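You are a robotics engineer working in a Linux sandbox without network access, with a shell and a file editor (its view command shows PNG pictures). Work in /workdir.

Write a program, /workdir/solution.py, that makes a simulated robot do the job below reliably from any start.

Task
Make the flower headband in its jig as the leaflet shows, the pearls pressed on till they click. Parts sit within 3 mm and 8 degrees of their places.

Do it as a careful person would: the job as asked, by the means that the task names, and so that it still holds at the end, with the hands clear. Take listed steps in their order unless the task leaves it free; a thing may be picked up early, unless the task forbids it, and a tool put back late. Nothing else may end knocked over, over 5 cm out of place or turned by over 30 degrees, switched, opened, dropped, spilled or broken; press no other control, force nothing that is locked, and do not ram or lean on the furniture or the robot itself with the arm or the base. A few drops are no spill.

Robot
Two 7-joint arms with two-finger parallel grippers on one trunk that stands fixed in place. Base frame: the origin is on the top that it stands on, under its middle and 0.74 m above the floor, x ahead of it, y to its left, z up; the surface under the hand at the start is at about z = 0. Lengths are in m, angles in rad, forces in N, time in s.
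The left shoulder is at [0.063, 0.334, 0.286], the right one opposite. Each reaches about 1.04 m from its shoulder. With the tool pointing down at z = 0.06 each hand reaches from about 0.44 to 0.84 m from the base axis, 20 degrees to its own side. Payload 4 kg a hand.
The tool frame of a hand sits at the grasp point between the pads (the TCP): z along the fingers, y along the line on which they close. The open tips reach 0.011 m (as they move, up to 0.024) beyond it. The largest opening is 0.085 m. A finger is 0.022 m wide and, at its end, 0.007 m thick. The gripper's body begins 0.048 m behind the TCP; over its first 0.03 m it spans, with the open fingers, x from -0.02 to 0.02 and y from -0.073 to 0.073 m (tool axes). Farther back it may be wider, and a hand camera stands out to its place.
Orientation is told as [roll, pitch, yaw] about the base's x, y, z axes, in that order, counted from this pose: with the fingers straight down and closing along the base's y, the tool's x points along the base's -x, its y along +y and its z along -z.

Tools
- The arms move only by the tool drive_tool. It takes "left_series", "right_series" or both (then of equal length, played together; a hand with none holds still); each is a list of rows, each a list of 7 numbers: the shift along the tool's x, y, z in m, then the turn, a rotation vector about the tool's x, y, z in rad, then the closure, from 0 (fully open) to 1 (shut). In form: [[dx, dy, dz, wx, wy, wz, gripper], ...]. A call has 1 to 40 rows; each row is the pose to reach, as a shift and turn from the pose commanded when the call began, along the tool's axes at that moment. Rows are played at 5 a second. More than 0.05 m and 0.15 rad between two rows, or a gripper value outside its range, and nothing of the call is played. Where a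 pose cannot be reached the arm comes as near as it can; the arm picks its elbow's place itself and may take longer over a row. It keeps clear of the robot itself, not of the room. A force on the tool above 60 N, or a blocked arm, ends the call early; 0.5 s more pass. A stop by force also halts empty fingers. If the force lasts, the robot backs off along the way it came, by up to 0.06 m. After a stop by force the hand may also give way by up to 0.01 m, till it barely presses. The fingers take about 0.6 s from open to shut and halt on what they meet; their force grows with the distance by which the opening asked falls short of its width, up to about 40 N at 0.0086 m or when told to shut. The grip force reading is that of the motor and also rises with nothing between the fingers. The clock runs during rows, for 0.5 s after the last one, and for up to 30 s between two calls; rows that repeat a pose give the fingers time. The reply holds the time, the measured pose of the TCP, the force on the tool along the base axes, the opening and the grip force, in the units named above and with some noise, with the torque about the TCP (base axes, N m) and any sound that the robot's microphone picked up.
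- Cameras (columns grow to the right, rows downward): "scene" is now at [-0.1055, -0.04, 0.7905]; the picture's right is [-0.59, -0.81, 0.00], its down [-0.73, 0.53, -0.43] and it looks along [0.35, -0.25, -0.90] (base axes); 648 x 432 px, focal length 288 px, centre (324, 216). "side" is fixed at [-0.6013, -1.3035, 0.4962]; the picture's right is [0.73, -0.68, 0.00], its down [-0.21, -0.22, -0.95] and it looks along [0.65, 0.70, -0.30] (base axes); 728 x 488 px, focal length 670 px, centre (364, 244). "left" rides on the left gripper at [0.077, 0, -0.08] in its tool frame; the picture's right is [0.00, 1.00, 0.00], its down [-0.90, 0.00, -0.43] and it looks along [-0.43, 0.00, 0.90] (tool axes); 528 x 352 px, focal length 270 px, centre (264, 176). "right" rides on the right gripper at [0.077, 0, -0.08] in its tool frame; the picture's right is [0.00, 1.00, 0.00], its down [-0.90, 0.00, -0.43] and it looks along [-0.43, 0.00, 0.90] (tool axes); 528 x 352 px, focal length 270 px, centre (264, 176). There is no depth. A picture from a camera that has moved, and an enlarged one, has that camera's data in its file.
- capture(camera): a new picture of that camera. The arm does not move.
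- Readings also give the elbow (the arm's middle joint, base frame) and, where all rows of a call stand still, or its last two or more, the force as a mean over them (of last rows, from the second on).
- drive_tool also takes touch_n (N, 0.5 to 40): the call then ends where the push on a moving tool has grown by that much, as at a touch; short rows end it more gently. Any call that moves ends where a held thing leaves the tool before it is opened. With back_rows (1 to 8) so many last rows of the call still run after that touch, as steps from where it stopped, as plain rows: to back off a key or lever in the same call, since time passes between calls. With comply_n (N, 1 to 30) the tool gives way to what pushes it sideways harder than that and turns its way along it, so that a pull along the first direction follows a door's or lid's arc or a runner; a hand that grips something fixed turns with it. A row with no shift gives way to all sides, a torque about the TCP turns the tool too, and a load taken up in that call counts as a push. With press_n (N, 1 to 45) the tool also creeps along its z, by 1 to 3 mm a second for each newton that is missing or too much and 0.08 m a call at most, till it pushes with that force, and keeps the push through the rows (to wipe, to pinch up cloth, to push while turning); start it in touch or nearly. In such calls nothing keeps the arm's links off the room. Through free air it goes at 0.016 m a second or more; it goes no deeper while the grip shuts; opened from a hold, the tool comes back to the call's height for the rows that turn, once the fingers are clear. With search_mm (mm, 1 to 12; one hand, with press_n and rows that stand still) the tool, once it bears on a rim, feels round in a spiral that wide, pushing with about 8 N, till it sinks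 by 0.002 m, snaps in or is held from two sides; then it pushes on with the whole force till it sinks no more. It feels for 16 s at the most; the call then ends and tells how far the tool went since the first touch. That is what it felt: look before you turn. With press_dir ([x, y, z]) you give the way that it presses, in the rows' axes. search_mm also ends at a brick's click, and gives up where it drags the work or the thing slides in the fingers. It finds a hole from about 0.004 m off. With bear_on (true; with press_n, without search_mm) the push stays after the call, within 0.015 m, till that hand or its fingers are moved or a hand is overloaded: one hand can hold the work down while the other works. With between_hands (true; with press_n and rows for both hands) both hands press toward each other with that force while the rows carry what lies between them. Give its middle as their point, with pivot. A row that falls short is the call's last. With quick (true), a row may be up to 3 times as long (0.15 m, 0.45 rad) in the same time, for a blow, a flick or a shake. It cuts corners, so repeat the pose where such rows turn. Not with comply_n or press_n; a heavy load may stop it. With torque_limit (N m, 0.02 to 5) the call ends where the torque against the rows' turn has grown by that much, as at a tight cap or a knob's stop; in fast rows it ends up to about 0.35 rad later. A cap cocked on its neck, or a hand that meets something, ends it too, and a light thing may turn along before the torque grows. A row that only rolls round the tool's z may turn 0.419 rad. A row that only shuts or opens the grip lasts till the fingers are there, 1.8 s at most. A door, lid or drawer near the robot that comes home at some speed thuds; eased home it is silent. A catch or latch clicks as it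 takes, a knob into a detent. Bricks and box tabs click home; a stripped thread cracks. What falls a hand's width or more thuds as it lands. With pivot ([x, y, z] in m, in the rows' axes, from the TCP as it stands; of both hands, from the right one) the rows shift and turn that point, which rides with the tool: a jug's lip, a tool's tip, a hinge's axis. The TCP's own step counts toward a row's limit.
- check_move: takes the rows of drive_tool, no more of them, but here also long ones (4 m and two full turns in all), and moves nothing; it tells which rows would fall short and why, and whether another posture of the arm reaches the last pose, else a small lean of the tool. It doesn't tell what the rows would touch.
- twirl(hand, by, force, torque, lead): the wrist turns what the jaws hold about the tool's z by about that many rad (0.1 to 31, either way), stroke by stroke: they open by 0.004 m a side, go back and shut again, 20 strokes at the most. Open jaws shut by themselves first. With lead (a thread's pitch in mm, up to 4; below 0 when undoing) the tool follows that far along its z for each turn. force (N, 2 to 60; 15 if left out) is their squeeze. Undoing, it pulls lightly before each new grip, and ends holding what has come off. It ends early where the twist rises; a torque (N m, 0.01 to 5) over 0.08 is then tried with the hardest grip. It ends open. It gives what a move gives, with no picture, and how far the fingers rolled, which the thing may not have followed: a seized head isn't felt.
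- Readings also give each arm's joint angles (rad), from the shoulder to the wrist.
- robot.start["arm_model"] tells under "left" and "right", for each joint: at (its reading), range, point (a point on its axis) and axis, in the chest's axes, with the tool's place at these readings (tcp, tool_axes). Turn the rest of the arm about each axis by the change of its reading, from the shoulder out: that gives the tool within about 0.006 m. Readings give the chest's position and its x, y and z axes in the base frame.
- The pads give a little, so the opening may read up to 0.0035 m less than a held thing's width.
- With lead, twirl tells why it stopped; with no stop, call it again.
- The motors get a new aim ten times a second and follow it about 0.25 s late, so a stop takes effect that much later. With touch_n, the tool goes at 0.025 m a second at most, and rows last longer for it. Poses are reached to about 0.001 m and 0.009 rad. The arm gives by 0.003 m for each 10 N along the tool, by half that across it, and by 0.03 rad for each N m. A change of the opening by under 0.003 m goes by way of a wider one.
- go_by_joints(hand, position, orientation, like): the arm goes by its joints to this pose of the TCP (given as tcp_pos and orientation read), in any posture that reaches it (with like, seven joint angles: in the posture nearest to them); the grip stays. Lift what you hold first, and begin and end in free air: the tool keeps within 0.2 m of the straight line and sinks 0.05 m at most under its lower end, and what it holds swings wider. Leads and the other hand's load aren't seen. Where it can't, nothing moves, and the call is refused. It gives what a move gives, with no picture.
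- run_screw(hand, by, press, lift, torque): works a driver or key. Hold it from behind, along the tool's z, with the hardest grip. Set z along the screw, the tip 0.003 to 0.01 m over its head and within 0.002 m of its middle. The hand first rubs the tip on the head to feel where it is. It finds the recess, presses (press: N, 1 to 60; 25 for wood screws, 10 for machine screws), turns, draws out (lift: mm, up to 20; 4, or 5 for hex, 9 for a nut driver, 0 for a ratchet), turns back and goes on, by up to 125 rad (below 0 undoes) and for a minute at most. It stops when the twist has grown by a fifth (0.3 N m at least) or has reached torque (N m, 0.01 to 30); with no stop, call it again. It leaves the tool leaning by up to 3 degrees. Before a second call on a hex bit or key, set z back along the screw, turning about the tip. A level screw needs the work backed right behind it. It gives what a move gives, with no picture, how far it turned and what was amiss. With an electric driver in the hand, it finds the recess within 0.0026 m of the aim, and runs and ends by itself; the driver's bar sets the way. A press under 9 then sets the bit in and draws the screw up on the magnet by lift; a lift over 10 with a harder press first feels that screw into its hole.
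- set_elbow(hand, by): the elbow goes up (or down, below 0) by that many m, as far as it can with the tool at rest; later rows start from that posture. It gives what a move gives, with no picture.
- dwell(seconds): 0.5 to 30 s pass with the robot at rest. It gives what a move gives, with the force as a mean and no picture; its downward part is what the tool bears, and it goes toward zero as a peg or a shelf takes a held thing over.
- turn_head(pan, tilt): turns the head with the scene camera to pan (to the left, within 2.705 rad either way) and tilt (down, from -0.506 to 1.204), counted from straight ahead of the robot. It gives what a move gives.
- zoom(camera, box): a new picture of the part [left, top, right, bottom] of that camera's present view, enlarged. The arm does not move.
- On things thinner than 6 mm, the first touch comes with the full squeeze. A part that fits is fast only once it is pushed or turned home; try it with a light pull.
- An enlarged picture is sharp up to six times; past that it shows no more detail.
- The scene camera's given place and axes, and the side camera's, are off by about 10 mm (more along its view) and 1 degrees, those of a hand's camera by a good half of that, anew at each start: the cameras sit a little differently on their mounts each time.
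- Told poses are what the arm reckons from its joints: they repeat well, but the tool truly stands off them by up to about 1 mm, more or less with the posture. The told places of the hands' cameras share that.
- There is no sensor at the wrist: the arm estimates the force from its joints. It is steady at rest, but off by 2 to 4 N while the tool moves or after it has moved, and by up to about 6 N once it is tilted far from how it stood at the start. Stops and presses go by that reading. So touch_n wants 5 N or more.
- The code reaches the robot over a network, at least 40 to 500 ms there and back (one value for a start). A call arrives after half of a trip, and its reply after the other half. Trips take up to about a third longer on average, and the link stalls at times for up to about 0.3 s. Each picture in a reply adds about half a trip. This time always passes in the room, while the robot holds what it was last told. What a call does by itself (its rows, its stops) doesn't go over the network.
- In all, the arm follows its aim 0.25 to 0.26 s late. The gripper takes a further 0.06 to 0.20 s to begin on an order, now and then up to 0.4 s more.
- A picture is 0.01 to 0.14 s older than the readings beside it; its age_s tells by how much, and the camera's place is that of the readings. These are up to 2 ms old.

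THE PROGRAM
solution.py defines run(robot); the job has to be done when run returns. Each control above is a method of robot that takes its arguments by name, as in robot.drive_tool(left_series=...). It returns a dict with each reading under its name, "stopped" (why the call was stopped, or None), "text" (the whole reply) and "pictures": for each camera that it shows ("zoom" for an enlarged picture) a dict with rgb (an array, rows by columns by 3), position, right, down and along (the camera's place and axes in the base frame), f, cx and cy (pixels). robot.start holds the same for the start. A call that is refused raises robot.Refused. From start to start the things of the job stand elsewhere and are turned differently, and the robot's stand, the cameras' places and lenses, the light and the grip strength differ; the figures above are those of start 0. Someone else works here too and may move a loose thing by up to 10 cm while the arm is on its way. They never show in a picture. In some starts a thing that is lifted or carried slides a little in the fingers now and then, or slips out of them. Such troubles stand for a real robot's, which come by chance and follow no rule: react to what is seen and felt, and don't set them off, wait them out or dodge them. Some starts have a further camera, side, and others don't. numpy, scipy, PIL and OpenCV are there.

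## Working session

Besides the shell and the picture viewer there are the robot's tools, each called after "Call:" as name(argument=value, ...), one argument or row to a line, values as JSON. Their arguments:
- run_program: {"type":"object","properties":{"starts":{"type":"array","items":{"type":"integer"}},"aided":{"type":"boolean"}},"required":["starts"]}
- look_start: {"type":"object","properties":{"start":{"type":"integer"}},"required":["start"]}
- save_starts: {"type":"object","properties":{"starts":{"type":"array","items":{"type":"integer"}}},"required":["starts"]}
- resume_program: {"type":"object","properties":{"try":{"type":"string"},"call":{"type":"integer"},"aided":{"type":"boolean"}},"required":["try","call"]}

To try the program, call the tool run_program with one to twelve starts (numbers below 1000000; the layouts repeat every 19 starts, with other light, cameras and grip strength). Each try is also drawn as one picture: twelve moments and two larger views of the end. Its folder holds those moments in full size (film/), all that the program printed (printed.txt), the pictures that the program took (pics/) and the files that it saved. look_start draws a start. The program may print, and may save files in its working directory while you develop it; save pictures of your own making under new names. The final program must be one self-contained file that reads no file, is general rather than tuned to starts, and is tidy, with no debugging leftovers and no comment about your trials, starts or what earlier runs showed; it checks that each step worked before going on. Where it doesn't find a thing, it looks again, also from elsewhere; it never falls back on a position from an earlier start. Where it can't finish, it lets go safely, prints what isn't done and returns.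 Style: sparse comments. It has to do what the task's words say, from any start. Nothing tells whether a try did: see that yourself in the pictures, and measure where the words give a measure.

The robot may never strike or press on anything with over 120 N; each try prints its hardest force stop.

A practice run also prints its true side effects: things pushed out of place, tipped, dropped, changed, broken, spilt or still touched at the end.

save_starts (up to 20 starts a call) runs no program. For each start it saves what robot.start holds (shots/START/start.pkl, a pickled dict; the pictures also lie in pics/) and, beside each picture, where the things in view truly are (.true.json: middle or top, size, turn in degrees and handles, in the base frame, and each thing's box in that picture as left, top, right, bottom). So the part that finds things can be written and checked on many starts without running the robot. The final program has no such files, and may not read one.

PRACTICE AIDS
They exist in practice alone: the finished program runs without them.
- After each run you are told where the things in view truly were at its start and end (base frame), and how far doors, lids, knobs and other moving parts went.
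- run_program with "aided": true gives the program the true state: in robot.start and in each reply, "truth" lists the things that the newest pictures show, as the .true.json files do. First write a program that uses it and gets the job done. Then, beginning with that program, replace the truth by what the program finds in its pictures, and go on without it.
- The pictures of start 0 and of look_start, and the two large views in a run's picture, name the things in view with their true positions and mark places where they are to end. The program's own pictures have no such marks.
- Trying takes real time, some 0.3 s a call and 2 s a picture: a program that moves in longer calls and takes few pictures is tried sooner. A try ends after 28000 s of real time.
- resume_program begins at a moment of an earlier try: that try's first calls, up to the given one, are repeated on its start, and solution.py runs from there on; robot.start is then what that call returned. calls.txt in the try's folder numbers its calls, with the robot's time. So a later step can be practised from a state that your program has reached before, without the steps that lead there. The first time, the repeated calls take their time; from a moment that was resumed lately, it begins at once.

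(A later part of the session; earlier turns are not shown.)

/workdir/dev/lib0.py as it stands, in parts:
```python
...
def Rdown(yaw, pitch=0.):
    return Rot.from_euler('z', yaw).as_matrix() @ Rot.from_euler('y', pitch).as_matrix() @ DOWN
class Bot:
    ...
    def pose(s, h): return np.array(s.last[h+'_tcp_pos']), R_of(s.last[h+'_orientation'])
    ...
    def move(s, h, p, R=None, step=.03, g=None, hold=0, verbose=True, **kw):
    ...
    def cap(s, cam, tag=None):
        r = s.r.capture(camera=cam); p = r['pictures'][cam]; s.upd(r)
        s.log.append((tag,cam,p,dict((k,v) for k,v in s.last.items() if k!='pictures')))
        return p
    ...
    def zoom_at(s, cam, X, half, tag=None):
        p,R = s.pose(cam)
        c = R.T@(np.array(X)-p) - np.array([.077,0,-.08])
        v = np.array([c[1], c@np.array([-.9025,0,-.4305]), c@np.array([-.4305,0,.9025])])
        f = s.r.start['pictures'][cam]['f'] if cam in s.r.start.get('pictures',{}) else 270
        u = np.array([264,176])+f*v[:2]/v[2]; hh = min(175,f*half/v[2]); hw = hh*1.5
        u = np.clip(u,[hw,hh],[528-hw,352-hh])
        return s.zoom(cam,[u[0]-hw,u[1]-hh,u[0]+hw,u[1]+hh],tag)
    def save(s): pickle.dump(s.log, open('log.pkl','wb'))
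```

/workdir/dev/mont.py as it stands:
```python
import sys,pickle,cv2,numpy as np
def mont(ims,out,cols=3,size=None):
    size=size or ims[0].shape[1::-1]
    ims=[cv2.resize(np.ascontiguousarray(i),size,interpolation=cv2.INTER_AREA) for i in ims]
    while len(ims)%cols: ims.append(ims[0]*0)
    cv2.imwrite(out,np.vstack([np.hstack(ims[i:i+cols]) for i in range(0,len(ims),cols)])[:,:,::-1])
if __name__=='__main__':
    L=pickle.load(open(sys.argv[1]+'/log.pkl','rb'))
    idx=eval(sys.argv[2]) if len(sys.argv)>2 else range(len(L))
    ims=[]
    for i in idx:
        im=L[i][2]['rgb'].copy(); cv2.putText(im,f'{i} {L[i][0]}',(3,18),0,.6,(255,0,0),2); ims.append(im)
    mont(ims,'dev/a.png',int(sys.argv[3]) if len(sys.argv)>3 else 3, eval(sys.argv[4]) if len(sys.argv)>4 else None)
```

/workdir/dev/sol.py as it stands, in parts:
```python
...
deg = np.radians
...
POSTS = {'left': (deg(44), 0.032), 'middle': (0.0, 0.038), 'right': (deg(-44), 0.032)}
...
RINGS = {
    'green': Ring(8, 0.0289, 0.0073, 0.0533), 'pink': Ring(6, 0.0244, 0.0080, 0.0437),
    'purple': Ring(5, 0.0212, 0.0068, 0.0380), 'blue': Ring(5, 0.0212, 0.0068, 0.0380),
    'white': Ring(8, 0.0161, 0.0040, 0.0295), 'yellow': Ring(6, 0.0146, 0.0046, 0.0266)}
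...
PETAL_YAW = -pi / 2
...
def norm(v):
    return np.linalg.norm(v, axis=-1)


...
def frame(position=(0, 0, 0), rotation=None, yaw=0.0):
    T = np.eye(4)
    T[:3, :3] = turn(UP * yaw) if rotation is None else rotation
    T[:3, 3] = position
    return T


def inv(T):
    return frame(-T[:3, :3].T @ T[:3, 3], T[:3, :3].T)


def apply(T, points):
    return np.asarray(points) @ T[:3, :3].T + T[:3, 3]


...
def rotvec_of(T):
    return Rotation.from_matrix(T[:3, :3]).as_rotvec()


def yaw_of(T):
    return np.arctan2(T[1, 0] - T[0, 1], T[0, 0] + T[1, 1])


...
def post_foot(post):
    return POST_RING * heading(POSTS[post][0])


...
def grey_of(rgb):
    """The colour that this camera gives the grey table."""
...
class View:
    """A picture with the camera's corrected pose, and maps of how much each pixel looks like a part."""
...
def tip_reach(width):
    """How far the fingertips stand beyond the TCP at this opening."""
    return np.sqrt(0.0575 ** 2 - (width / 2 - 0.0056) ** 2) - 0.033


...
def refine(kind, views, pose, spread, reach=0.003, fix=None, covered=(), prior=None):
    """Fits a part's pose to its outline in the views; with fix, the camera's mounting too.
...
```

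View /workdir/dev/a.png

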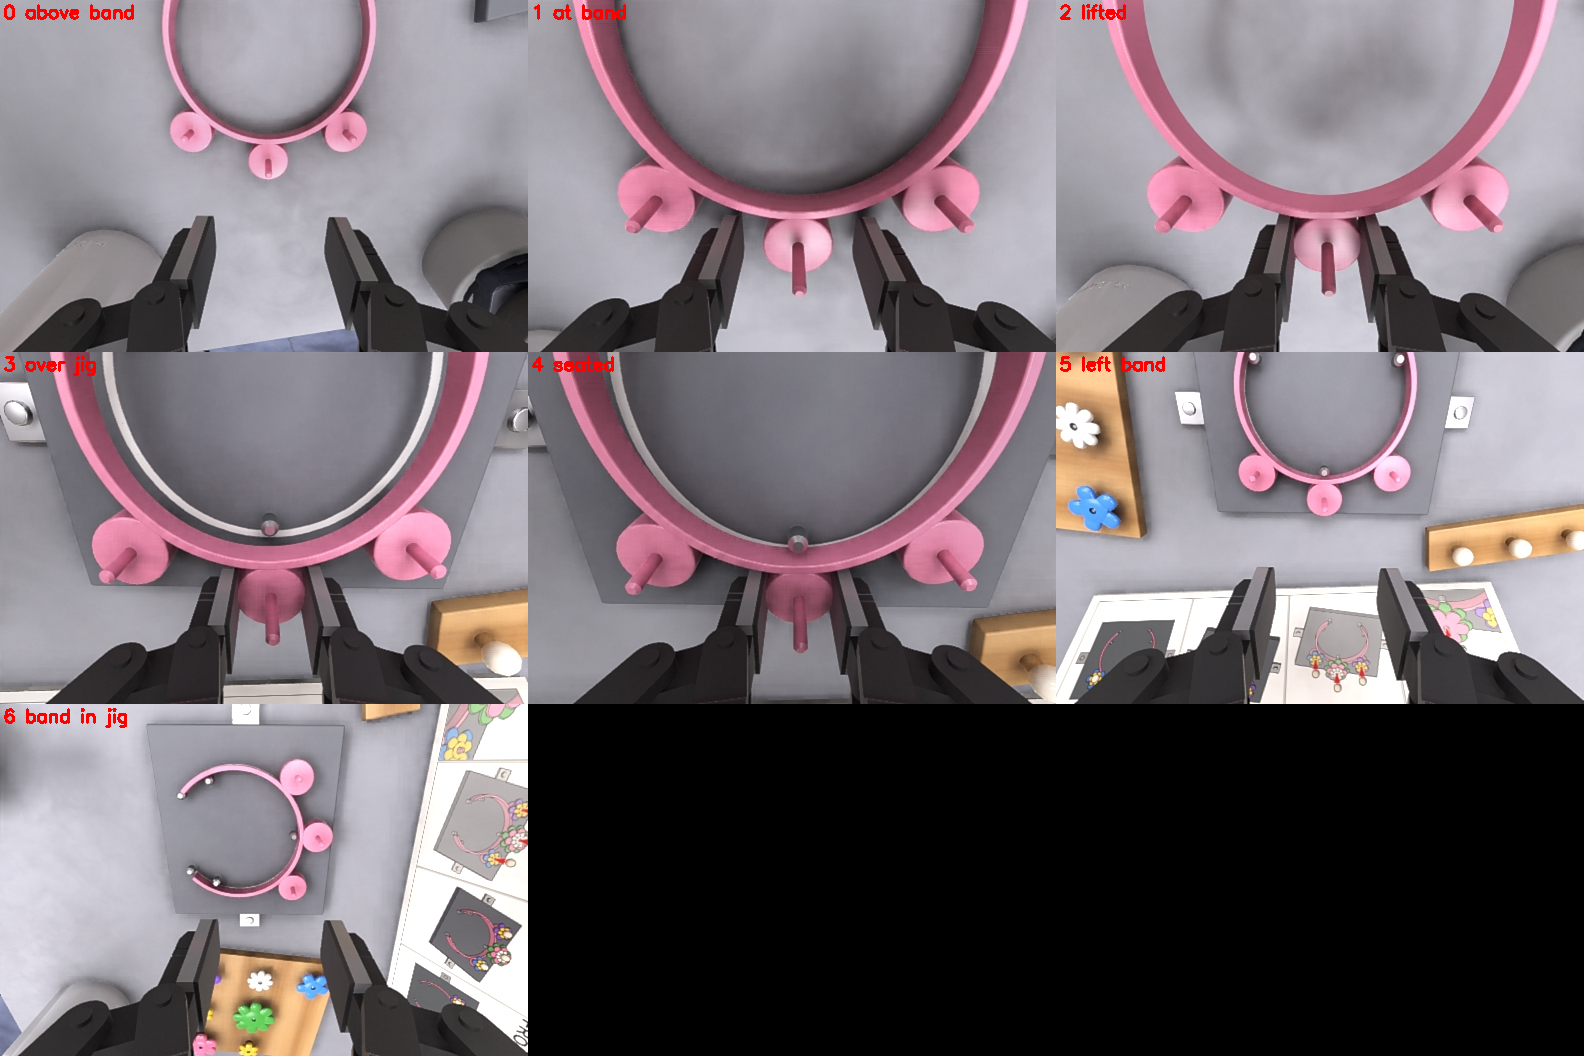

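```bash
cd /workdir; tail -3 runs/007_start1/calls.txt | cut -c1-200; cat > dev/mech.py <<'E'
from lib0 import *
from sol import *
np.set_printoptions(precision=2,suppress=True,linewidth=200)
FIX=np.array([-3.2,1.4,6.6,8.5,0.8,-5.4])/1000
def clo(w): return 1-w/0.085
def truth(b,X,r=.05):
    for t in b.last.get('truth',[]):
        if np.hypot(t['centre'][0]-X[0],t['centre'][1]-X[1])<r: print('   T',{k:v for k,v in t.items() if k not in('box','size')})
def said(r):
    print('   said',[k for k in r if not k.startswith(('left','right'))],[l for l in r['text'].split('\n') if not l.startswith(('left','right','time','chest','head'))][:12])
def view(b,h,X,half,tag):
    p=b.zoom_at(h,X,half,tag)
    if not hasattr(b,'grey'): b.grey=grey_of(b.cap(h,'grey')['rgb'])
    v=View(p,b.grey,FIX); q,R=b.pose(h); v.hand=(frame(q,R),b.last[h+'_width']); return v
def exact(b,h,p,R,n=3):
    for i in range(n):
        e=p-b.pose(h)[0]
        if norm(e)<.0003: break
        b.move(h,b.cmd[h][0]+e,b.cmd[h][1],hold=1,verbose=False); print('     exact',e*1000,(p-b.pose(h)[0])*1000)
E
cat > solution.py <<'E'
import sys; sys.path.insert(0,'/workdir/dev')
from mech import *
def ring(b,h,kind,X,post,seat,B,k=0,depth=.001,gap=.002):
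    r=RINGS[kind]; T=frame([*X,.023],yaw=deg(-97.5)); y=deg(-97.5+36*k)
    b.move(h,[*b.cmd[h][0][:2],.12]); 
    b.move(h,[*X,.10],Rdown(y),g=clo(r.across+.014),hold=1)
    f=refine(kind,[view(b,h,T[:3,3],.04,kind)],T,[.005,.005,0,0,0,.1]); T=f.pose; print(kind,T[:3,3]*1000,np.degrees(yaw_of(T)),f.share)
    y=yaw_of(T)+deg(36*k); p=T[:3,3]+[0,0,-.003-depth+tip_reach(r.across)]
    b.move(h,p,Rdown(y),step=.015,hold=1); exact(b,h,p,None)
    f=refine(kind,[view(b,h,T[:3,3],.04,'at')],T,[.005,.005,0,0,0,.1]); print(' at',f.pose[:3,3]*1000,np.degrees(yaw_of(f.pose)),f.share)
    b.move(h,b.cmd[h][0],g=clo(r.across-.009),hold=2)
    G=inv(frame(*b.pose(h)))@T
    b.move(h,p+[0,0,.05],step=.01,hold=1)
    W=frame(*b.pose(h)); f=refine(kind,[view(b,h,(W@G)[:3,3],.04,'held')],W@G,[.002,.002,.002,.1,.1,.1]); d=inv(W@G)@f.pose; print(' held',d[:3,3]*1000,np.degrees(rotvec_of(d)),f.share); truth(b,X,.02)
    goal=frame(apply(B,post_foot(post)+[0,0,seat+.003]),yaw=yaw_of(B)+PETAL_YAW)@inv(G)
    b.move(h,goal[:3,3]+[0,0,.05],goal[:3,:3])
    top=POSTS[post][1]-seat+.003
    b.move(h,goal[:3,3]+[0,0,top],step=.015,hold=1); exact(b,h,goal[:3,3]+[0,0,top],None)
    W=frame(*b.pose(h)); f=refine(kind,[view(b,h,(W@G)[:3,3],.05,'over')],W@G,[.002,.002,.002,.1,.1,.1]); d=inv(W@G)@f.pose; print(' over',d[:3,3]*1000,np.degrees(rotvec_of(d)),f.share); truth(b,goal[:3,3],.02)
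    said(b.move(h,b.cmd[h][0]+[0,0,gap-top],step=.002,touch_n=7,hold=1))
    b.move(h,b.cmd[h][0],g=clo(r.across+.008),hold=2)
    b.move(h,b.cmd[h][0]+[0,0,.06],step=.015,hold=1)
    view(b,h,goal[:3,3]-[0,0,.02],.05,'done'); truth(b,goal[:3,3],.02)
def run(robot):
    b = Bot(robot); h='right'; b.grip[h]=clo(.045)
    B=frame([.2703,-.0745,.012])
    f=refine('band',[view(b,h,[.3,-.0745,.02],.08,'band')],B,[.005,.005,0,0,0,.1]); B=f.pose; print('band',B[:3,3]*1000,np.degrees(yaw_of(B)),f.share)
    ring(b,h,'blue',[.359,-.268],'right',.014,B)
    ring(b,h,'green',[.284,-.327],'middle',.014,B)
    ring(b,h,'yellow',[.276,-.395],'right',.020,B)
    b.save()
E
```

```text
26 48.4 s capture
27 52.0 s drive_tool
28 52.2 s capture
```

Call:
resume_program(
  try="runs/007_start1",
  call=28,
  aided=true,
)

```text
start 1: the program ran to its end; ended at 140 s after 65 calls; force stops 0; side effects: none; picture: runs/008_start1/film.png
truly, at the start (base frame, m): headband middle [0.192, 0.153, 0.019], turned 77.0 degrees; leaf ring middle [0.284, -0.327, 0.023], turned -97.0 degrees; large petal ring middle [0.207, -0.386, 0.023], turned -97.0 degrees; small petal ring middle [0.293, -0.26, 0.023], turned -97.0 degrees; medium petal ring middle [0.225, -0.251, 0.023], turned -97.0 degrees; small petal ring middle [0.276, -0.395, 0.023], turned -97.0 degrees; medium petal ring middle [0.359, -0.268, 0.023], turned -97.0 degrees; small petal ring middle [0.216, -0.319, 0.023], turned -97.0 degrees; snap pearl middle [0.381, 0.151, 0.027], turned 100.0 degrees; snap pearl middle [0.39, 0.101, 0.027], turned 100.0 degrees; snap pearl middle [0.399, 0.052, 0.027], turned 100.0 degrees; leaflet middle [0.549, -0.103, 0.133], turned -87.0 degrees; pearl board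 middle [0.39, 0.101, 0.012], turned -80.0 degrees; petal board middle [0.281, -0.327, 0.013], turned -97.0 degrees
truly, at the end (base frame, m): headband middle [0.293, -0.075, 0.031], turned -89.0 degrees; leaf ring middle [0.348, -0.075, 0.029], turned -89.0 degrees; large petal ring middle [0.207, -0.386, 0.023], turned -97.0 degrees; small petal ring middle [0.293, -0.26, 0.023], turned -97.0 degrees; medium petal ring middle [0.225, -0.251, 0.023], turned -97.0 degrees; small petal ring middle [0.327, -0.128, 0.035], turned -88.0 degrees; medium petal ring middle [0.327, -0.128, 0.029], turned -88.0 degrees; small petal ring middle [0.216, -0.319, 0.023], turned -97.0 degrees; snap pearl middle [0.381, 0.151, 0.027], turned 100.0 degrees; snap pearl middle [0.39, 0.101, 0.027], turned 100.0 degrees; snap pearl middle [0.399, 0.052, 0.027], turned 100.0 degrees; leaflet middle [0.549, -0.103, 0.133], turned -87.0 degrees; petal board middle [0.281, -0.327, 0.013], turned -97.0 degrees; pearl board middle [0.39, 0.101, 0.012], turned -80.0 degrees; barrel bead middle [0.286, 0.515, 0.028], turned -90.0 degrees; round bead middle [0.238, 0.515, 0.028], turned -90.0 degrees
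39  0.68] [-0.59 -0.29  0.48]
     exact [-0.59 -0.29  0.48] [-0.19  0.71 -0.62]
     exact [-0.19  0.71 -0.62] [-0.49 -0.49 -0.62]
 at [ 275.76 -395.21   23.  ] -97.65111222736698 0.8725490196078431
move right t=123.6 real=2.1 n=3 err=[ 1.8  0.5 -0. ] aerr=[ 0. -0.  0.] F=[-1.7, 1.0, -0.6] w=0.0264 gf=42.5 stop=None pics=[] q=[-1.141, 1.225, -1.569, 2.529, 1.368, 1.286, 0.084]
move right t=125.5 real=3.1 n=6 err=[ 0.3  0.5 -0.3] aerr=[ 0. -0.  0.] F=[-0.2, 1.0, -0.1] w=0.0264 gf=42.8 stop=None pics=[] q=[-1.213, 1.108, -1.728, 2.47, 1.159, 1.304, 0.202]
 held [ 0.45  0.6  -0.99] [ 1.87 -4.1  -0.78] 0.9032258064516129
   T {'name': 'small petal ring', 'centre': [0.276, -0.395, 0.072], 'yaw': -98.0, 'tilt': 2, 'foot_top_z': [0.069, 0.076]}
move right t=128.6 real=3.3 n=10 err=[ 0.9  0.8 -0.6] aerr=[-0.   -0.01  0.  ] F=[-0.9, 0.0, -0.5] w=0.0264 gf=42.0 stop=None pics=[] q=[-0.215, 1.0, -1.489, 2.136, 1.115, 1.213, -0.232]
move right t=130.1 real=1.6 n=4 err=[ 0.1  0.8 -0.3] aerr=[ 0.   -0.01  0.  ] F=[0.4, 1.2, -0.8] w=0.0264 gf=42.3 stop=None pics=[] q=[-0.18, 1.056, -1.41, 2.176, 1.218, 1.162, -0.298]
     exact [-0.13 -0.75  0.3 ] [-1.03  0.45 -0.7 ]
     exact [-1.03  0.45 -0.7 ] [ 0.47 -0.55  0.5 ]
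     exact [ 0.47 -0.55  0.5 ] [ 0.07 -0.15 -0.6 ]
 over [-0.07  0.69 -0.02] [ 1.76 -2.21 -0.42] 0.9344262295081968
   T {'name': 'small petal ring', 'centre': [0.327, -0.128, 0.051], 'yaw': -90.0, 'tilt': 2, 'foot_top_z': [0.047, 0.054]}
   T {'name': 'medium petal ring', 'centre': [0.327, -0.129, 0.029], 'yaw': -88.0, 'tilt': 0, 'foot_top_z': [0.026, 0.032]}
move right t=136.0 real=2.1 n=8 err=[0.9 0.9 0.1] aerr=[ 0.   -0.01  0.  ] F=[-1.6, -0.7, -0.9] w=0.0264 gf=42.5 stop=None pics=[] q=[-0.169, 1.073, -1.377, 2.187, 1.253, 1.141, -0.318]
   said ['stopped', 'text', 'time_s', 'chest position', 'chest axes', 'head pan, tilt', 'truth', 'pictures'] []
move right t=137.5 real=1.1 n=3 err=[1.  0.9 0.2] aerr=[ 0.   -0.01  0.  ] F=[-1.6, -1.2, -0.6] w=0.0344 gf=0.1 stop=None pics=[] q=[-0.169, 1.073, -1.377, 2.187, 1.253, 1.141, -0.318]
move right t=139.2 real=0.9 n=5 err=[ 0.6  0.4 -0.2] aerr=[ 0.   -0.01  0.  ] F=[-0.3, 0.9, 0.0] w=0.0344 gf=0.1 stop=None pics=[] q=[-0.23, 0.977, -1.517, 2.128, 1.08, 1.227, -0.211]
   T {'name': 'small petal ring', 'centre': [0.327, -0.128, 0.035], 'yaw': -88.0, 'tilt': 0, 'foot_top_z': [0.032, 0.038]}
   T {'name': 'medium petal ring', 'centre': [0.327, -0.128, 0.029], 'yaw': -88.0, 'tilt': 0, 'foot_top_z': [0.026, 0.032]}
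```

```bash
cd /workdir; cut -c1-210 runs/008_start1/printed.txt | head -75; python3 dev/mont.py runs/008_start1 "range(2,17)" 5 "(396,264)"
```

```text
band [270.7 -75.4  12. ] 0.49700973096653284 0.5301507537688442
move right t=54.3 real=1.3 n=3 err=[0.9 0.9 0. ] aerr=[-0.  0. -0.] F=[-0.6, 0.0, 0.4] w=0.0452 gf=0.2 stop=None pics=[] q=[0.728, 0.389, -0.11, 2.084, 0.068, 0.677, 0.686]
move right t=56.6 real=1.6 n=8 err=[ 0.8  0.2 -0.1] aerr=[ 0.01 -0.    0.  ] F=[-1.4, 0.9, 0.8] w=0.0521 gf=0.1 stop=None pics=[] q=[0.14, 0.358, -0.07, 2.251, 0.038, 0.532, 1.201]
blue [ 359.56 -268.42   23.  ] -97.652390149932 0.9882352941176471
move right t=58.7 real=1.6 n=5 err=[ 0.5  1.2 -0.5] aerr=[ 0. -0.  0.] F=[-0.4, 0.8, 0.4] w=0.0521 gf=0.0 stop=None pics=[] q=[0.162, 0.525, -0.047, 2.307, 0.068, 0.311, 1.171]
     exact [-0.54 -1.22  0.52] [-0.34  0.58 -0.48]
     exact [-0.34  0.58 -0.48] [-0.34  0.58 -0.48]
     exact [-0.34  0.58 -0.48] [ 0.86 -0.92  0.72]
 at [ 359.64 -268.37   23.  ] -97.9407243872147 0.8470588235294118
move right t=64.0 real=2.6 n=3 err=[ 0.5  1.1 -0.2] aerr=[ 0. -0.  0.] F=[-0.8, -0.3, 0.0] w=0.0384 gf=35.6 stop=None pics=[] q=[0.161, 0.525, -0.049, 2.311, 0.068, 0.305, 1.171]
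move right t=66.3 real=4.3 n=7 err=[1.  0.5 0.2] aerr=[ 0. -0.  0.] F=[-1.0, -0.7, -0.4] w=0.0384 gf=36.0 stop=None pics=[] q=[0.168, 0.379, -0.037, 2.262, 0.021, 0.501, 1.22]
 held [ 0.5  -0.83 -0.64] [-0.61 -0.51  0.28] 0.984375
   T {'name': 'medium petal ring', 'centre': [0.36, -0.269, 0.074], 'yaw': -97.0, 'tilt': 1, 'foot_top_z': [0.071, 0.077]}
move right t=68.4 real=2.7 n=5 err=[ 0.   0.7 -0.6] aerr=[ 0. -0. -0.] F=[-0.6, 0.6, -0.6] w=0.0384 gf=35.4 stop=None pics=[] q=[0.578, 0.41, -0.089, 2.173, 0.061, 0.557, 0.873]
move right t=69.7 real=1.6 n=3 err=[ 0.4  0.2 -0.2] aerr=[ 0. -0.  0.] F=[-0.7, 0.8, -0.1] w=0.0384 gf=35.5 stop=None pics=[] q=[0.583, 0.482, -0.08, 2.203, 0.077, 0.454, 0.862]
     exact [-0.45 -0.21  0.2 ] [-0.55 -0.31  0.  ]
     exact [-0.55 -0.31  0.  ] [ 0.55 -0.61  0.4 ]
     exact [ 0.55 -0.61  0.4 ] [-0.65  0.59 -0.9 ]
 over [-0.55 -0.77  0.76] [-0.91  0.53 -0.1 ] 0.9365079365079365
   T {'name': 'medium petal ring', 'centre': [0.326, -0.129, 0.051], 'yaw': -89.0, 'tilt': 1, 'foot_top_z': [0.048, 0.054]}
move right t=76.2 real=3.7 n=11 err=[ 0.8  0.4 -0.5] aerr=[ 0. -0.  0.] F=[0.0, 0.9, 0.3] w=0.0384 gf=36.1 stop=None pics=[] q=[0.586, 0.531, -0.072, 2.218, 0.086, 0.391, 0.855]
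   said ['stopped', 'text', 'time_s', 'chest position', 'chest axes', 'head pan, tilt', 'truth', 'pictures'] []
move right t=77.9 real=2.0 n=3 err=[ 0.9  0.5 -0.4] aerr=[ 0. -0.  0.] F=[-0.6, 1.4, 0.2] w=0.0464 gf=0.0 stop=None pics=[] q=[0.586, 0.531, -0.072, 2.218, 0.086, 0.391, 0.855]
move right t=79.6 real=1.4 n=5 err=[ 0.7  0.6 -0.2] aerr=[ 0. -0.  0.] F=[-0.4, 0.9, 0.4] w=0.0464 gf=0.0 stop=None pics=[] q=[0.557, 0.379, -0.108, 2.161, 0.065, 0.6, 0.873]
   T {'name': 'medium petal ring', 'centre': [0.326, -0.129, 0.029], 'yaw': -88.0, 'tilt': 0, 'foot_top_z': [0.026, 0.032]}
move right t=80.9 real=0.8 n=1 err=[0.3 0.4 0.6] aerr=[ 0. -0.  0.] F=[-0.4, 0.8, -0.3] w=0.0464 gf=0.0 stop=None pics=[] q=[0.552, 0.353, -0.113, 2.149, 0.059, 0.637, 0.878]
move right t=83.2 real=1.6 n=8 err=[ 0.6  0.8 -0.5] aerr=[ 0.   -0.01 -0.  ] F=[0.2, 0.5, -0.1] w=0.0676 gf=0.1 stop=None pics=[] q=[0.01, 0.227, 0.002, 2.492, -0.003, 0.417, 1.433]
green [ 284.55 -327.58   23.  ] -97.68321234406788 0.9632352941176471
move right t=89.1 real=4.1 n=6 err=[ 1.4  1.  -0.6] aerr=[ 0. -0.  0.] F=[-1.0, 0.2, 1.0] w=0.0676 gf=0.0 stop=None pics=[] q=[-0.829, 1.164, -1.489, 2.532, 1.393, 1.192, -0.211]
     exact [-1.35 -0.98  0.61] [-1.25  0.52 -0.59]
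     exact [-1.25  0.52 -0.59] [-0.05  0.32  0.41]
     exact [-0.05  0.32  0.41] [-0.15 -0.78 -0.69]
 at [ 284.58 -327.49   23.  ] -97.5368752013908 0.9264705882352942
move right t=95.1 real=2.6 n=3 err=[2.7 0.9 0.3] aerr=[0.   0.01 0.  ] F=[0.1, 0.3, -1.5] w=0.0528 gf=42.3 stop=None pics=[] q=[-0.833, 1.171, -1.501, 2.527, 1.379, 1.206, -0.204]
move right t=97.0 real=2.7 n=6 err=[ 0.3  1.1 -0.2] aerr=[-0. -0.  0.] F=[-0.6, 0.3, -0.1] w=0.0528 gf=42.4 stop=None pics=[] q=[-0.913, 1.051, -1.665, 2.478, 1.168, 1.222, -0.08]
 held [-0.23  0.12 -0.17] [ 0.15 -0.63 -0.17] 0.9375
   T {'name': 'leaf ring', 'centre': [0.285, -0.327, 0.072], 'yaw': -97.0, 'tilt': 1, 'foot_top_z': [0.069, 0.075]}
   T {'name': 'petal board', 'centre': [0.281, -0.327, 0.013], 'yaw': -97.0, 'tilt': 0, 'foot_top_z': [0.0, 0.025]}
move right t=99.9 real=3.0 n=9 err=[0.5 0.6 0.3] aerr=[ 0. -0.  0.] F=[-0.8, 0.6, -0.7] w=0.0528 gf=42.4 stop=None pics=[] q=[-0.07, 1.073, -1.442, 1.979, 1.141, 1.271, -0.229]
move right t=101.2 real=1.5 n=3 err=[-0.1  0.7 -0.4] aerr=[ 0. -0.  0.] F=[-0.5, 0.6, 0.0] w=0.0528 gf=42.3 stop=None pics=[] q=[-0.054, 1.103, -1.393, 2.004, 1.192, 1.229, -0.257]
     exact [ 0.14 -0.65  0.4 ] [-0.96  0.55  0.1 ]
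     exact [-0.96  0.55  0.1 ] [ 0.24 -0.85 -0.8 ]
     exact [ 0.24 -0.85 -0.8 ] [0.14 0.35 0.3 ]
 over [-0.46 -0.15  0.3 ] [ 0.69 -0.47  0.11] 0.9292035398230089
   T {'name': 'leaf ring', 'centre': [0.347, -0.075, 0.056], 'yaw': -89.0, 'tilt': 1, 'foot_top_z': [0.052, 0.059]}
move right t=108.3 real=3.4 n=14 err=[ 0.4  0.7 -0.2] aerr=[ 0. -0.  0.] F=[-0.1, 1.5, -0.9] w=0.0528 gf=42.8 stop=None pics=[] q=[-0.042, 1.145, -1.349, 2.025, 1.258, 1.197, -0.291]
   said ['stopped', 'text', 'time_s', 'chest position', 'chest axes', 'head pan, tilt', 'truth', 'pictures'] []
move right t=109.8 real=1.7 n=3 err=[ 0.5  0.6 -0.1] aerr=[ 0. -0.  0.] F=[0.1, 1.3, -0.5] w=0.0612 gf=0.0 stop=None pics=[] q=[-0.042, 1.145, -1.349, 2.025, 1.258, 1.197, -0.291]
move right t=111.5 real=1.0 n=5 err=[ 0.7  0.5 -0.3] aerr=[ 0. -0.  0.] F=[-0.8, 0.9, -0.2] w=0.0612 gf=0.1 stop=None pics=[] q=[-0.08, 1.049, -1.459, 1.972, 1.114, 1.279, -0.211]
   T {'name': 'leaf ring', 'centre': [0.348, -0.075, 0.029], 'yaw': -89.0, 'tilt': 0, 'foot_top_z': [0.026, 0.032]}
move right t=112.8 real=0.7 n=1 err=[ 0.4  0.2 -0.1] aerr=[ 0. -0.  0.] F=[-0.1, 0.3, -0.1] w=0.0612 gf=0.1 stop=None pics=[] q=[-0.087, 1.028, -1.478, 1.96, 1.084, 1.297, -0.195]
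move right t=115.9 real=1.8 n=12 err=[ 0.4  0.6 -0.8] aerr=[ 0.01 -0.    0.  ] F=[0.0, 0.9, -0.1] w=0.0412 gf=0.1 stop=None pics=[] q=[-1.211, 1.141, -1.784, 2.461, 1.138, 1.361, 0.19]
yellow [ 275.91 -395.19   23.  ] -97.5781652663629 1.0
move right t=118.0 real=1.1 n=5 err=[ 0.5  0.4 -0.7] aerr=[ 0.   -0.    0.01] F=[-0.2, -0.1, -0.7] w=0.0412 gf=0.0 stop=None pics=[] q=[-1.138, 1.262, -1.597, 2.529, 1.37, 1.332, 0.072]
     exact [-0.49 -0.39  0.68] [-0.59 -0.29  0.48]
     exact [-0.59 -0.29  0.48] [-0.19  0.71 -0.62]
     exact [-0.19  0.71 -0.62] [-0.49 -0.49 -0.62]
 at [ 275.76 -395.21   23.  ] -97.65111222736698 0.8725490196078431
move right t=123.6 real=2.1 n=3 err=[ 1.8  0.5 -0. ] aerr=[ 0. -0.  0.] F=[-1.7, 1.0, -0.6] w=0.0264 gf=42.5 stop=None pics=[] q=[-1.141, 1.225, -1.569, 2.529, 1.368, 1.286, 0.084]
move right t=125.5 real=3.1 n=6 err=[ 0.3  0.5 -0.3] aerr=[ 0. -0.  0.] F=[-0.2, 1.0, -0.1] w=0.0264 gf=42.8 stop=None pics=[] q=[-1.213, 1.108, -1.728, 2.47, 1.159, 1.304, 0.202]
 held [ 0.45  0.6  -0.99] [ 1.87 -4.1  -0.78] 0.9032258064516129
   T {'name': 'small petal ring', 'centre': [0.276, -0.395, 0.072], 'yaw': -98.0, 'tilt': 2, 'foot_top_z': [0.069, 0.076]}
move right t=128.6 real=3.3 n=10 err=[ 0.9  0.8 -0.6] aerr=[-0.   -0.01  0.  ] F=[-0.9, 0.0, -0.5] w=0.0264 gf=42.0 stop=None pics=[] q=[-0.215, 1.0, -1.489, 2.136, 1.115, 1.213, -0.232]
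move right t=130.1 real=1.6 n=4 err=[ 0.1  0.8 -0.3] aerr=[ 0.   -0.01  0.  ] F=[0.4, 1.2, -0.8] w=0.0264 gf=42.3 stop=None pics=[] q=[-0.18, 1.056, -1.41, 2.176, 1.218, 1.162, -0.298]
     exact [-0.13 -0.75  0.3 ] [-1.03  0.45 -0.7 ]
     exact [-1.03  0.45 -0.7 ] [ 0.47 -0.55  0.5 ]
     exact [ 0.47 -0.55  0.5 ] [ 0.07 -0.15 -0.6 ]
 over [-0.07  0.69 -0.02] [ 1.76 -2.21 -0.42] 0.9344262295081968
   T {'name': 'small petal ring', 'centre': [0.327, -0.128, 0.051], 'yaw': -90.0, 'tilt': 2, 'foot_top_z': [0.047, 0.054]}
   T {'name': 'medium petal ring', 'centre': [0.327, -0.129, 0.029], 'yaw': -88.0, 'tilt': 0, 'foot_top_z': [0.026, 0.032]}
move right t=136.0 real=2.1 n=8 err=[0.9 0.9 0.1] aerr=[ 0.   -0.01  0.  ] F=[-1.6, -0.7, -0.9] w=0.0264 gf=42.5 stop=None pics=[] q=[-0.169, 1.073, -1.377, 2.187, 1.253, 1.141, -0.318]
   said ['stopped', 'text', 'time_s', 'chest position', 'chest axes', 'head pan, tilt', 'truth', 'pictures'] []
move right t=137.5 real=1.1 n=3 err=[1.  0.9 0.2] aerr=[ 0.   -0.01  0.  ] F=[-1.6, -1.2, -0.6] w=0.0344 gf=0.1 stop=None pics=[] q=[-0.169, 1.073, -1.377, 2.187, 1.253, 1.141, -0.318]
move right t=139.2 real=0.9 n=5 err=[ 0.6  0.4 -0.2] aerr=[ 0.   -0.01  0.  ] F=[-0.3, 0.9, 0.0] w=0.0344 gf=0.1 stop=None pics=[] q=[-0.23, 0.977, -1.517, 2.128, 1.08, 1.227, -0.211]
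   T {'name': 'small petal ring', 'centre': [0.327, -0.128, 0.035], 'yaw': -88.0, 'tilt': 0, 'foot_top_z': [0.032, 0.038]}
```

View /workdir/dev/a.png

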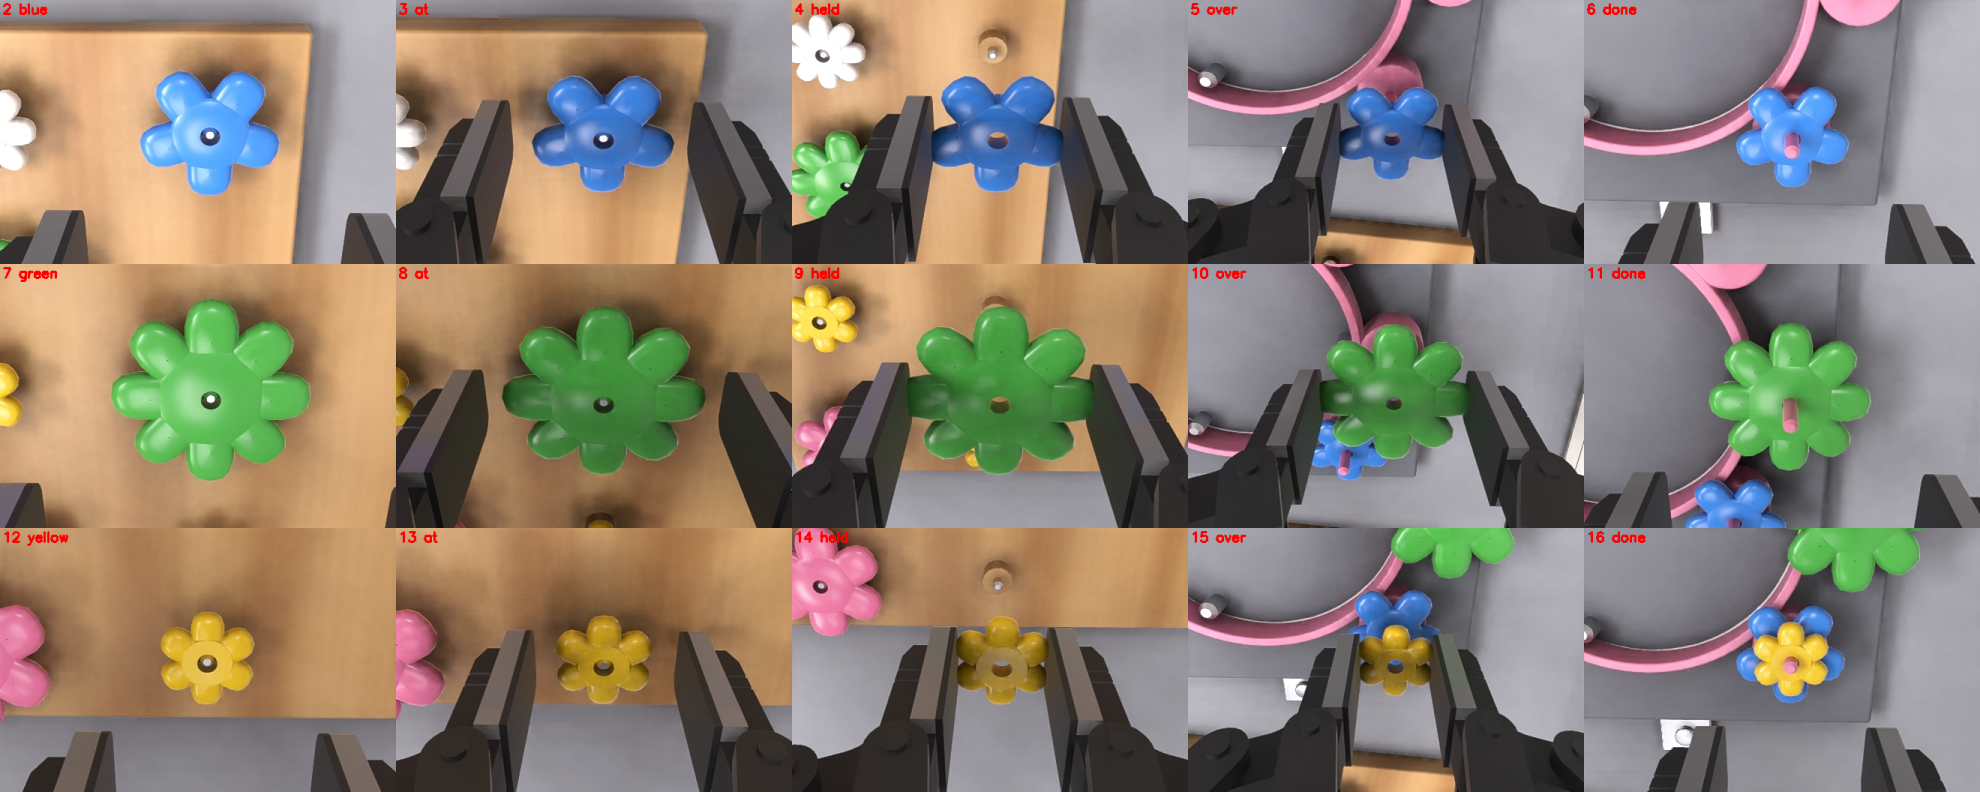

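```bash
cd /workdir; tail -1 runs/008_start1/calls.txt; cat > solution.py <<'E'
import sys; sys.path.insert(0,'/workdir/dev')
from mech import *
def run(robot):
    b = Bot(robot); h='right'; b.grip[h]=clo(.0344)
    B=frame([.2707,-.0754,.012],yaw=deg(.6))
    X=[.39,.101]; y=deg(-90)
    b.move(h,[*b.cmd[h][0][:2],.12]); 
    b.move(h,[*X,.10],Rdown(y),g=clo(.03),hold=1)
    T=frame([*X,.026]); f=refine('pearl',[view(b,h,T[:3,3],.025,'pearl')],T,[.005,.005,0,0,0,0]); T=f.pose; print(T[:3,3]*1000,f.share)
    p=T[:3,3]+[0,0,-.004+tip_reach(.016)]
    b.move(h,p,Rdown(y),step=.015,hold=1)
    f=refine('pearl',[view(b,h,T[:3,3],.025,'at')],T,[.005,.005,.005,0,0,0]); print(' at',f.pose[:3,3]*1000,f.share)
    b.move(h,b.cmd[h][0],g=1,hold=2)
    G=inv(frame(*b.pose(h)))@T; print('G',G[:3,3]*1000)
    b.move(h,p+[0,0,.05],step=.01,hold=1)
    W=frame(*b.pose(h)); f=refine('pearl',[view(b,h,(W@G)[:3,3],.025,'held')],W@G,[.002,.002,.002,0,0,0]); d=inv(W@G)@f.pose; print(' held',d[:3,3]*1000,f.share); truth(b,X,.02)
    goal=frame(apply(B,post_foot('right')+[0,0,.026+.006]))@inv(G)
    b.move(h,goal[:3,3]+[0,0,.05],goal[:3,:3])
    b.move(h,goal[:3,3]+[0,0,.010],step=.015,hold=1)
    W=frame(*b.pose(h)); f=refine('pearl',[view(b,h,(W@G)[:3,3],.03,'over')],W@G,[.002,.002,.002,0,0,0]); d=inv(W@G)@f.pose; print(' over',d[:3,3]*1000,f.share); truth(b,goal[:3,3],.02)
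    for z in np.arange(.007,-.009,-.001):
        r=b.move(h,goal[:3,3]+[0,0,z],hold=1,verbose=False); print(round(z*1000),(b.pose(h)[0]-goal[:3,3])*1000,r['right_ft_force'],r['right_width'],[l for l in r['text'].split('\n') if not l.startswith(('left','right','time','chest','head'))],[k for k in r if not k.startswith(('left','right','chest','head','tr','pic','te','ti','st'))])
        if z<.004:
            view(b,h,goal[:3,3]-[0,0,.02],.03,f'z{z*1000:.0f}'); truth(b,goal[:3,3],.01)
        if r['right_ft_force'][2]>22: break
    b.move(h,goal[:3,3],hold=1)
    b.move(h,b.cmd[h][0],g=clo(.026),hold=2)
    b.move(h,b.cmd[h][0]+[0,0,.06],step=.015,hold=1)
    view(b,h,goal[:3,3]-[0,0,.02],.03,'done'); truth(b,goal[:3,3],.02)
    b.save()
E
```

```text
93 139.4 s zoom
```

Call:
resume_program(
  try="runs/008_start1",
  call=93,
  aided=true,
)

```text
start 1: the program ran to its end; ended at 180 s after 44 calls; force stops 0; side effects: none; picture: runs/009_start1/film.png
truly, at the start (base frame, m): headband middle [0.192, 0.153, 0.019], turned 77.0 degrees; leaf ring middle [0.284, -0.327, 0.023], turned -97.0 degrees; large petal ring middle [0.207, -0.386, 0.023], turned -97.0 degrees; small petal ring middle [0.293, -0.26, 0.023], turned -97.0 degrees; medium petal ring middle [0.225, -0.251, 0.023], turned -97.0 degrees; small petal ring middle [0.276, -0.395, 0.023], turned -97.0 degrees; medium petal ring middle [0.359, -0.268, 0.023], turned -97.0 degrees; small petal ring middle [0.216, -0.319, 0.023], turned -97.0 degrees; snap pearl middle [0.381, 0.151, 0.027], turned 100.0 degrees; snap pearl middle [0.39, 0.101, 0.027], turned 100.0 degrees; snap pearl middle [0.399, 0.052, 0.027], turned 100.0 degrees; leaflet middle [0.549, -0.103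, 0.133], turned -87.0 degrees; pearl board middle [0.39, 0.101, 0.012], turned -80.0 degrees; petal board middle [0.281, -0.327, 0.013], turned -97.0 degrees
truly, at the end (base frame, m): headband middle [0.292, -0.075, 0.031], turned -89.0 degrees; leaf ring middle [0.347, -0.075, 0.029], turned -89.0 degrees; large petal ring middle [0.207, -0.386, 0.023], turned -97.0 degrees; small petal ring middle [0.293, -0.26, 0.023], turned -97.0 degrees; medium petal ring middle [0.225, -0.251, 0.023], turned -97.0 degrees; small petal ring middle [0.326, -0.128, 0.035], turned -88.0 degrees; medium petal ring middle [0.326, -0.128, 0.029], turned -88.0 degrees; small petal ring middle [0.216, -0.319, 0.023], turned -97.0 degrees; snap pearl middle [0.381, 0.151, 0.027], turned 100.0 degrees; snap pearl middle [0.326, -0.128, 0.045], turned 101.0 degrees; snap pearl middle [0.399, 0.052, 0.027], turned 100.0 degrees; leaflet middle [0.549, -0.103, 0.133], turned -87.0 degrees; petal board middle [0.281, -0.327, 0.013], turned -97.0 degrees; pearl board middle [0.39, 0.101, 0.012], turned -80.0 degrees; barrel bead middle [0.286, 0.515, 0.028], turned -90.0 degrees; round bead middle [0.238, 0.515, 0.028], turned -90.0 degrees
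e': 'small petal ring', 'centre': [0.327, -0.128, 0.035], 'yaw': -88.0, 'tilt': 1, 'foot_top_z': [0.032, 0.038]}
   T {'name': 'medium petal ring', 'centre': [0.327, -0.128, 0.029], 'yaw': -88.0, 'tilt': 1, 'foot_top_z': [0.025, 0.032]}
   T {'name': 'snap pearl', 'centre': [0.327, -0.128, 0.045], 'yaw': 101.0, 'tilt': 0, 'foot_top_z': [0.038, 0.052]}
-6 [0.5  0.24 0.1 ] [-0.6, -2.1, 16.0] 0.0156 [] []
   T {'name': 'small petal ring', 'centre': [0.327, -0.128, 0.035], 'yaw': -88.0, 'tilt': 1, 'foot_top_z': [0.032, 0.038]}
   T {'name': 'medium petal ring', 'centre': [0.327, -0.128, 0.029], 'yaw': -88.0, 'tilt': 1, 'foot_top_z': [0.025, 0.032]}
   T {'name': 'snap pearl', 'centre': [0.327, -0.128, 0.045], 'yaw': 101.0, 'tilt': 0, 'foot_top_z': [0.038, 0.052]}
-7 [0.5  0.24 0.1 ] [-0.5, -2.1, 15.7] 0.0156 [] []
   T {'name': 'small petal ring', 'centre': [0.327, -0.128, 0.035], 'yaw': -88.0, 'tilt': 1, 'foot_top_z': [0.032, 0.038]}
   T {'name': 'medium petal ring', 'centre': [0.327, -0.128, 0.029], 'yaw': -88.0, 'tilt': 1, 'foot_top_z': [0.025, 0.032]}
   T {'name': 'snap pearl', 'centre': [0.327, -0.128, 0.045], 'yaw': 101.0, 'tilt': 0, 'foot_top_z': [0.038, 0.052]}
-8 [0.5  0.34 0.  ] [-1.0, -3.3, 20.9] 0.0156 [] []
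   T {'name': 'small petal ring', 'centre': [0.327, -0.128, 0.035], 'yaw': -88.0, 'tilt': 1, 'foot_top_z': [0.031, 0.038]}
   T {'name': 'medium petal ring', 'centre': [0.327, -0.128, 0.029], 'yaw': -88.0, 'tilt': 1, 'foot_top_z': [0.025, 0.032]}
   T {'name': 'snap pearl', 'centre': [0.327, -0.128, 0.045], 'yaw': 101.0, 'tilt': 0, 'foot_top_z': [0.038, 0.052]}
move right t=176.3 real=2.5 n=2 err=[-0.4  0.   0.2] aerr=[-0. -0. -0.] F=[0.2, -0.3, 0.4] w=0.0156 gf=42.4 stop=None pics=[] q=[-0.173, 1.056, -1.386, 2.176, 1.22, 1.147, -0.305]
move right t=178.1 real=2.2 n=3 err=[-0.4  0.1  0.2] aerr=[-0. -0. -0.] F=[0.6, 0.4, 0.0] w=0.0264 gf=0.0 stop=None pics=[] q=[-0.173, 1.056, -1.386, 2.176, 1.22, 1.147, -0.305]
move right t=179.8 real=1.4 n=5 err=[0.2 0.1 0.2] aerr=[ 0. -0. -0.] F=[-0.2, 0.3, 0.0] w=0.0264 gf=0.1 stop=None pics=[] q=[-0.234, 0.962, -1.524, 2.11, 1.051, 1.239, -0.197]
   T {'name': 'small petal ring', 'centre': [0.326, -0.128, 0.035], 'yaw': -88.0, 'tilt': 0, 'foot_top_z': [0.032, 0.038]}
   T {'name': 'medium petal ring', 'centre': [0.326, -0.128, 0.029], 'yaw': -88.0, 'tilt': 0, 'foot_top_z': [0.026, 0.032]}
   T {'name': 'snap pearl', 'centre': [0.326, -0.128, 0.045], 'yaw': 101.0, 'tilt': 0, 'foot_top_z': [0.038, 0.052]}
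```

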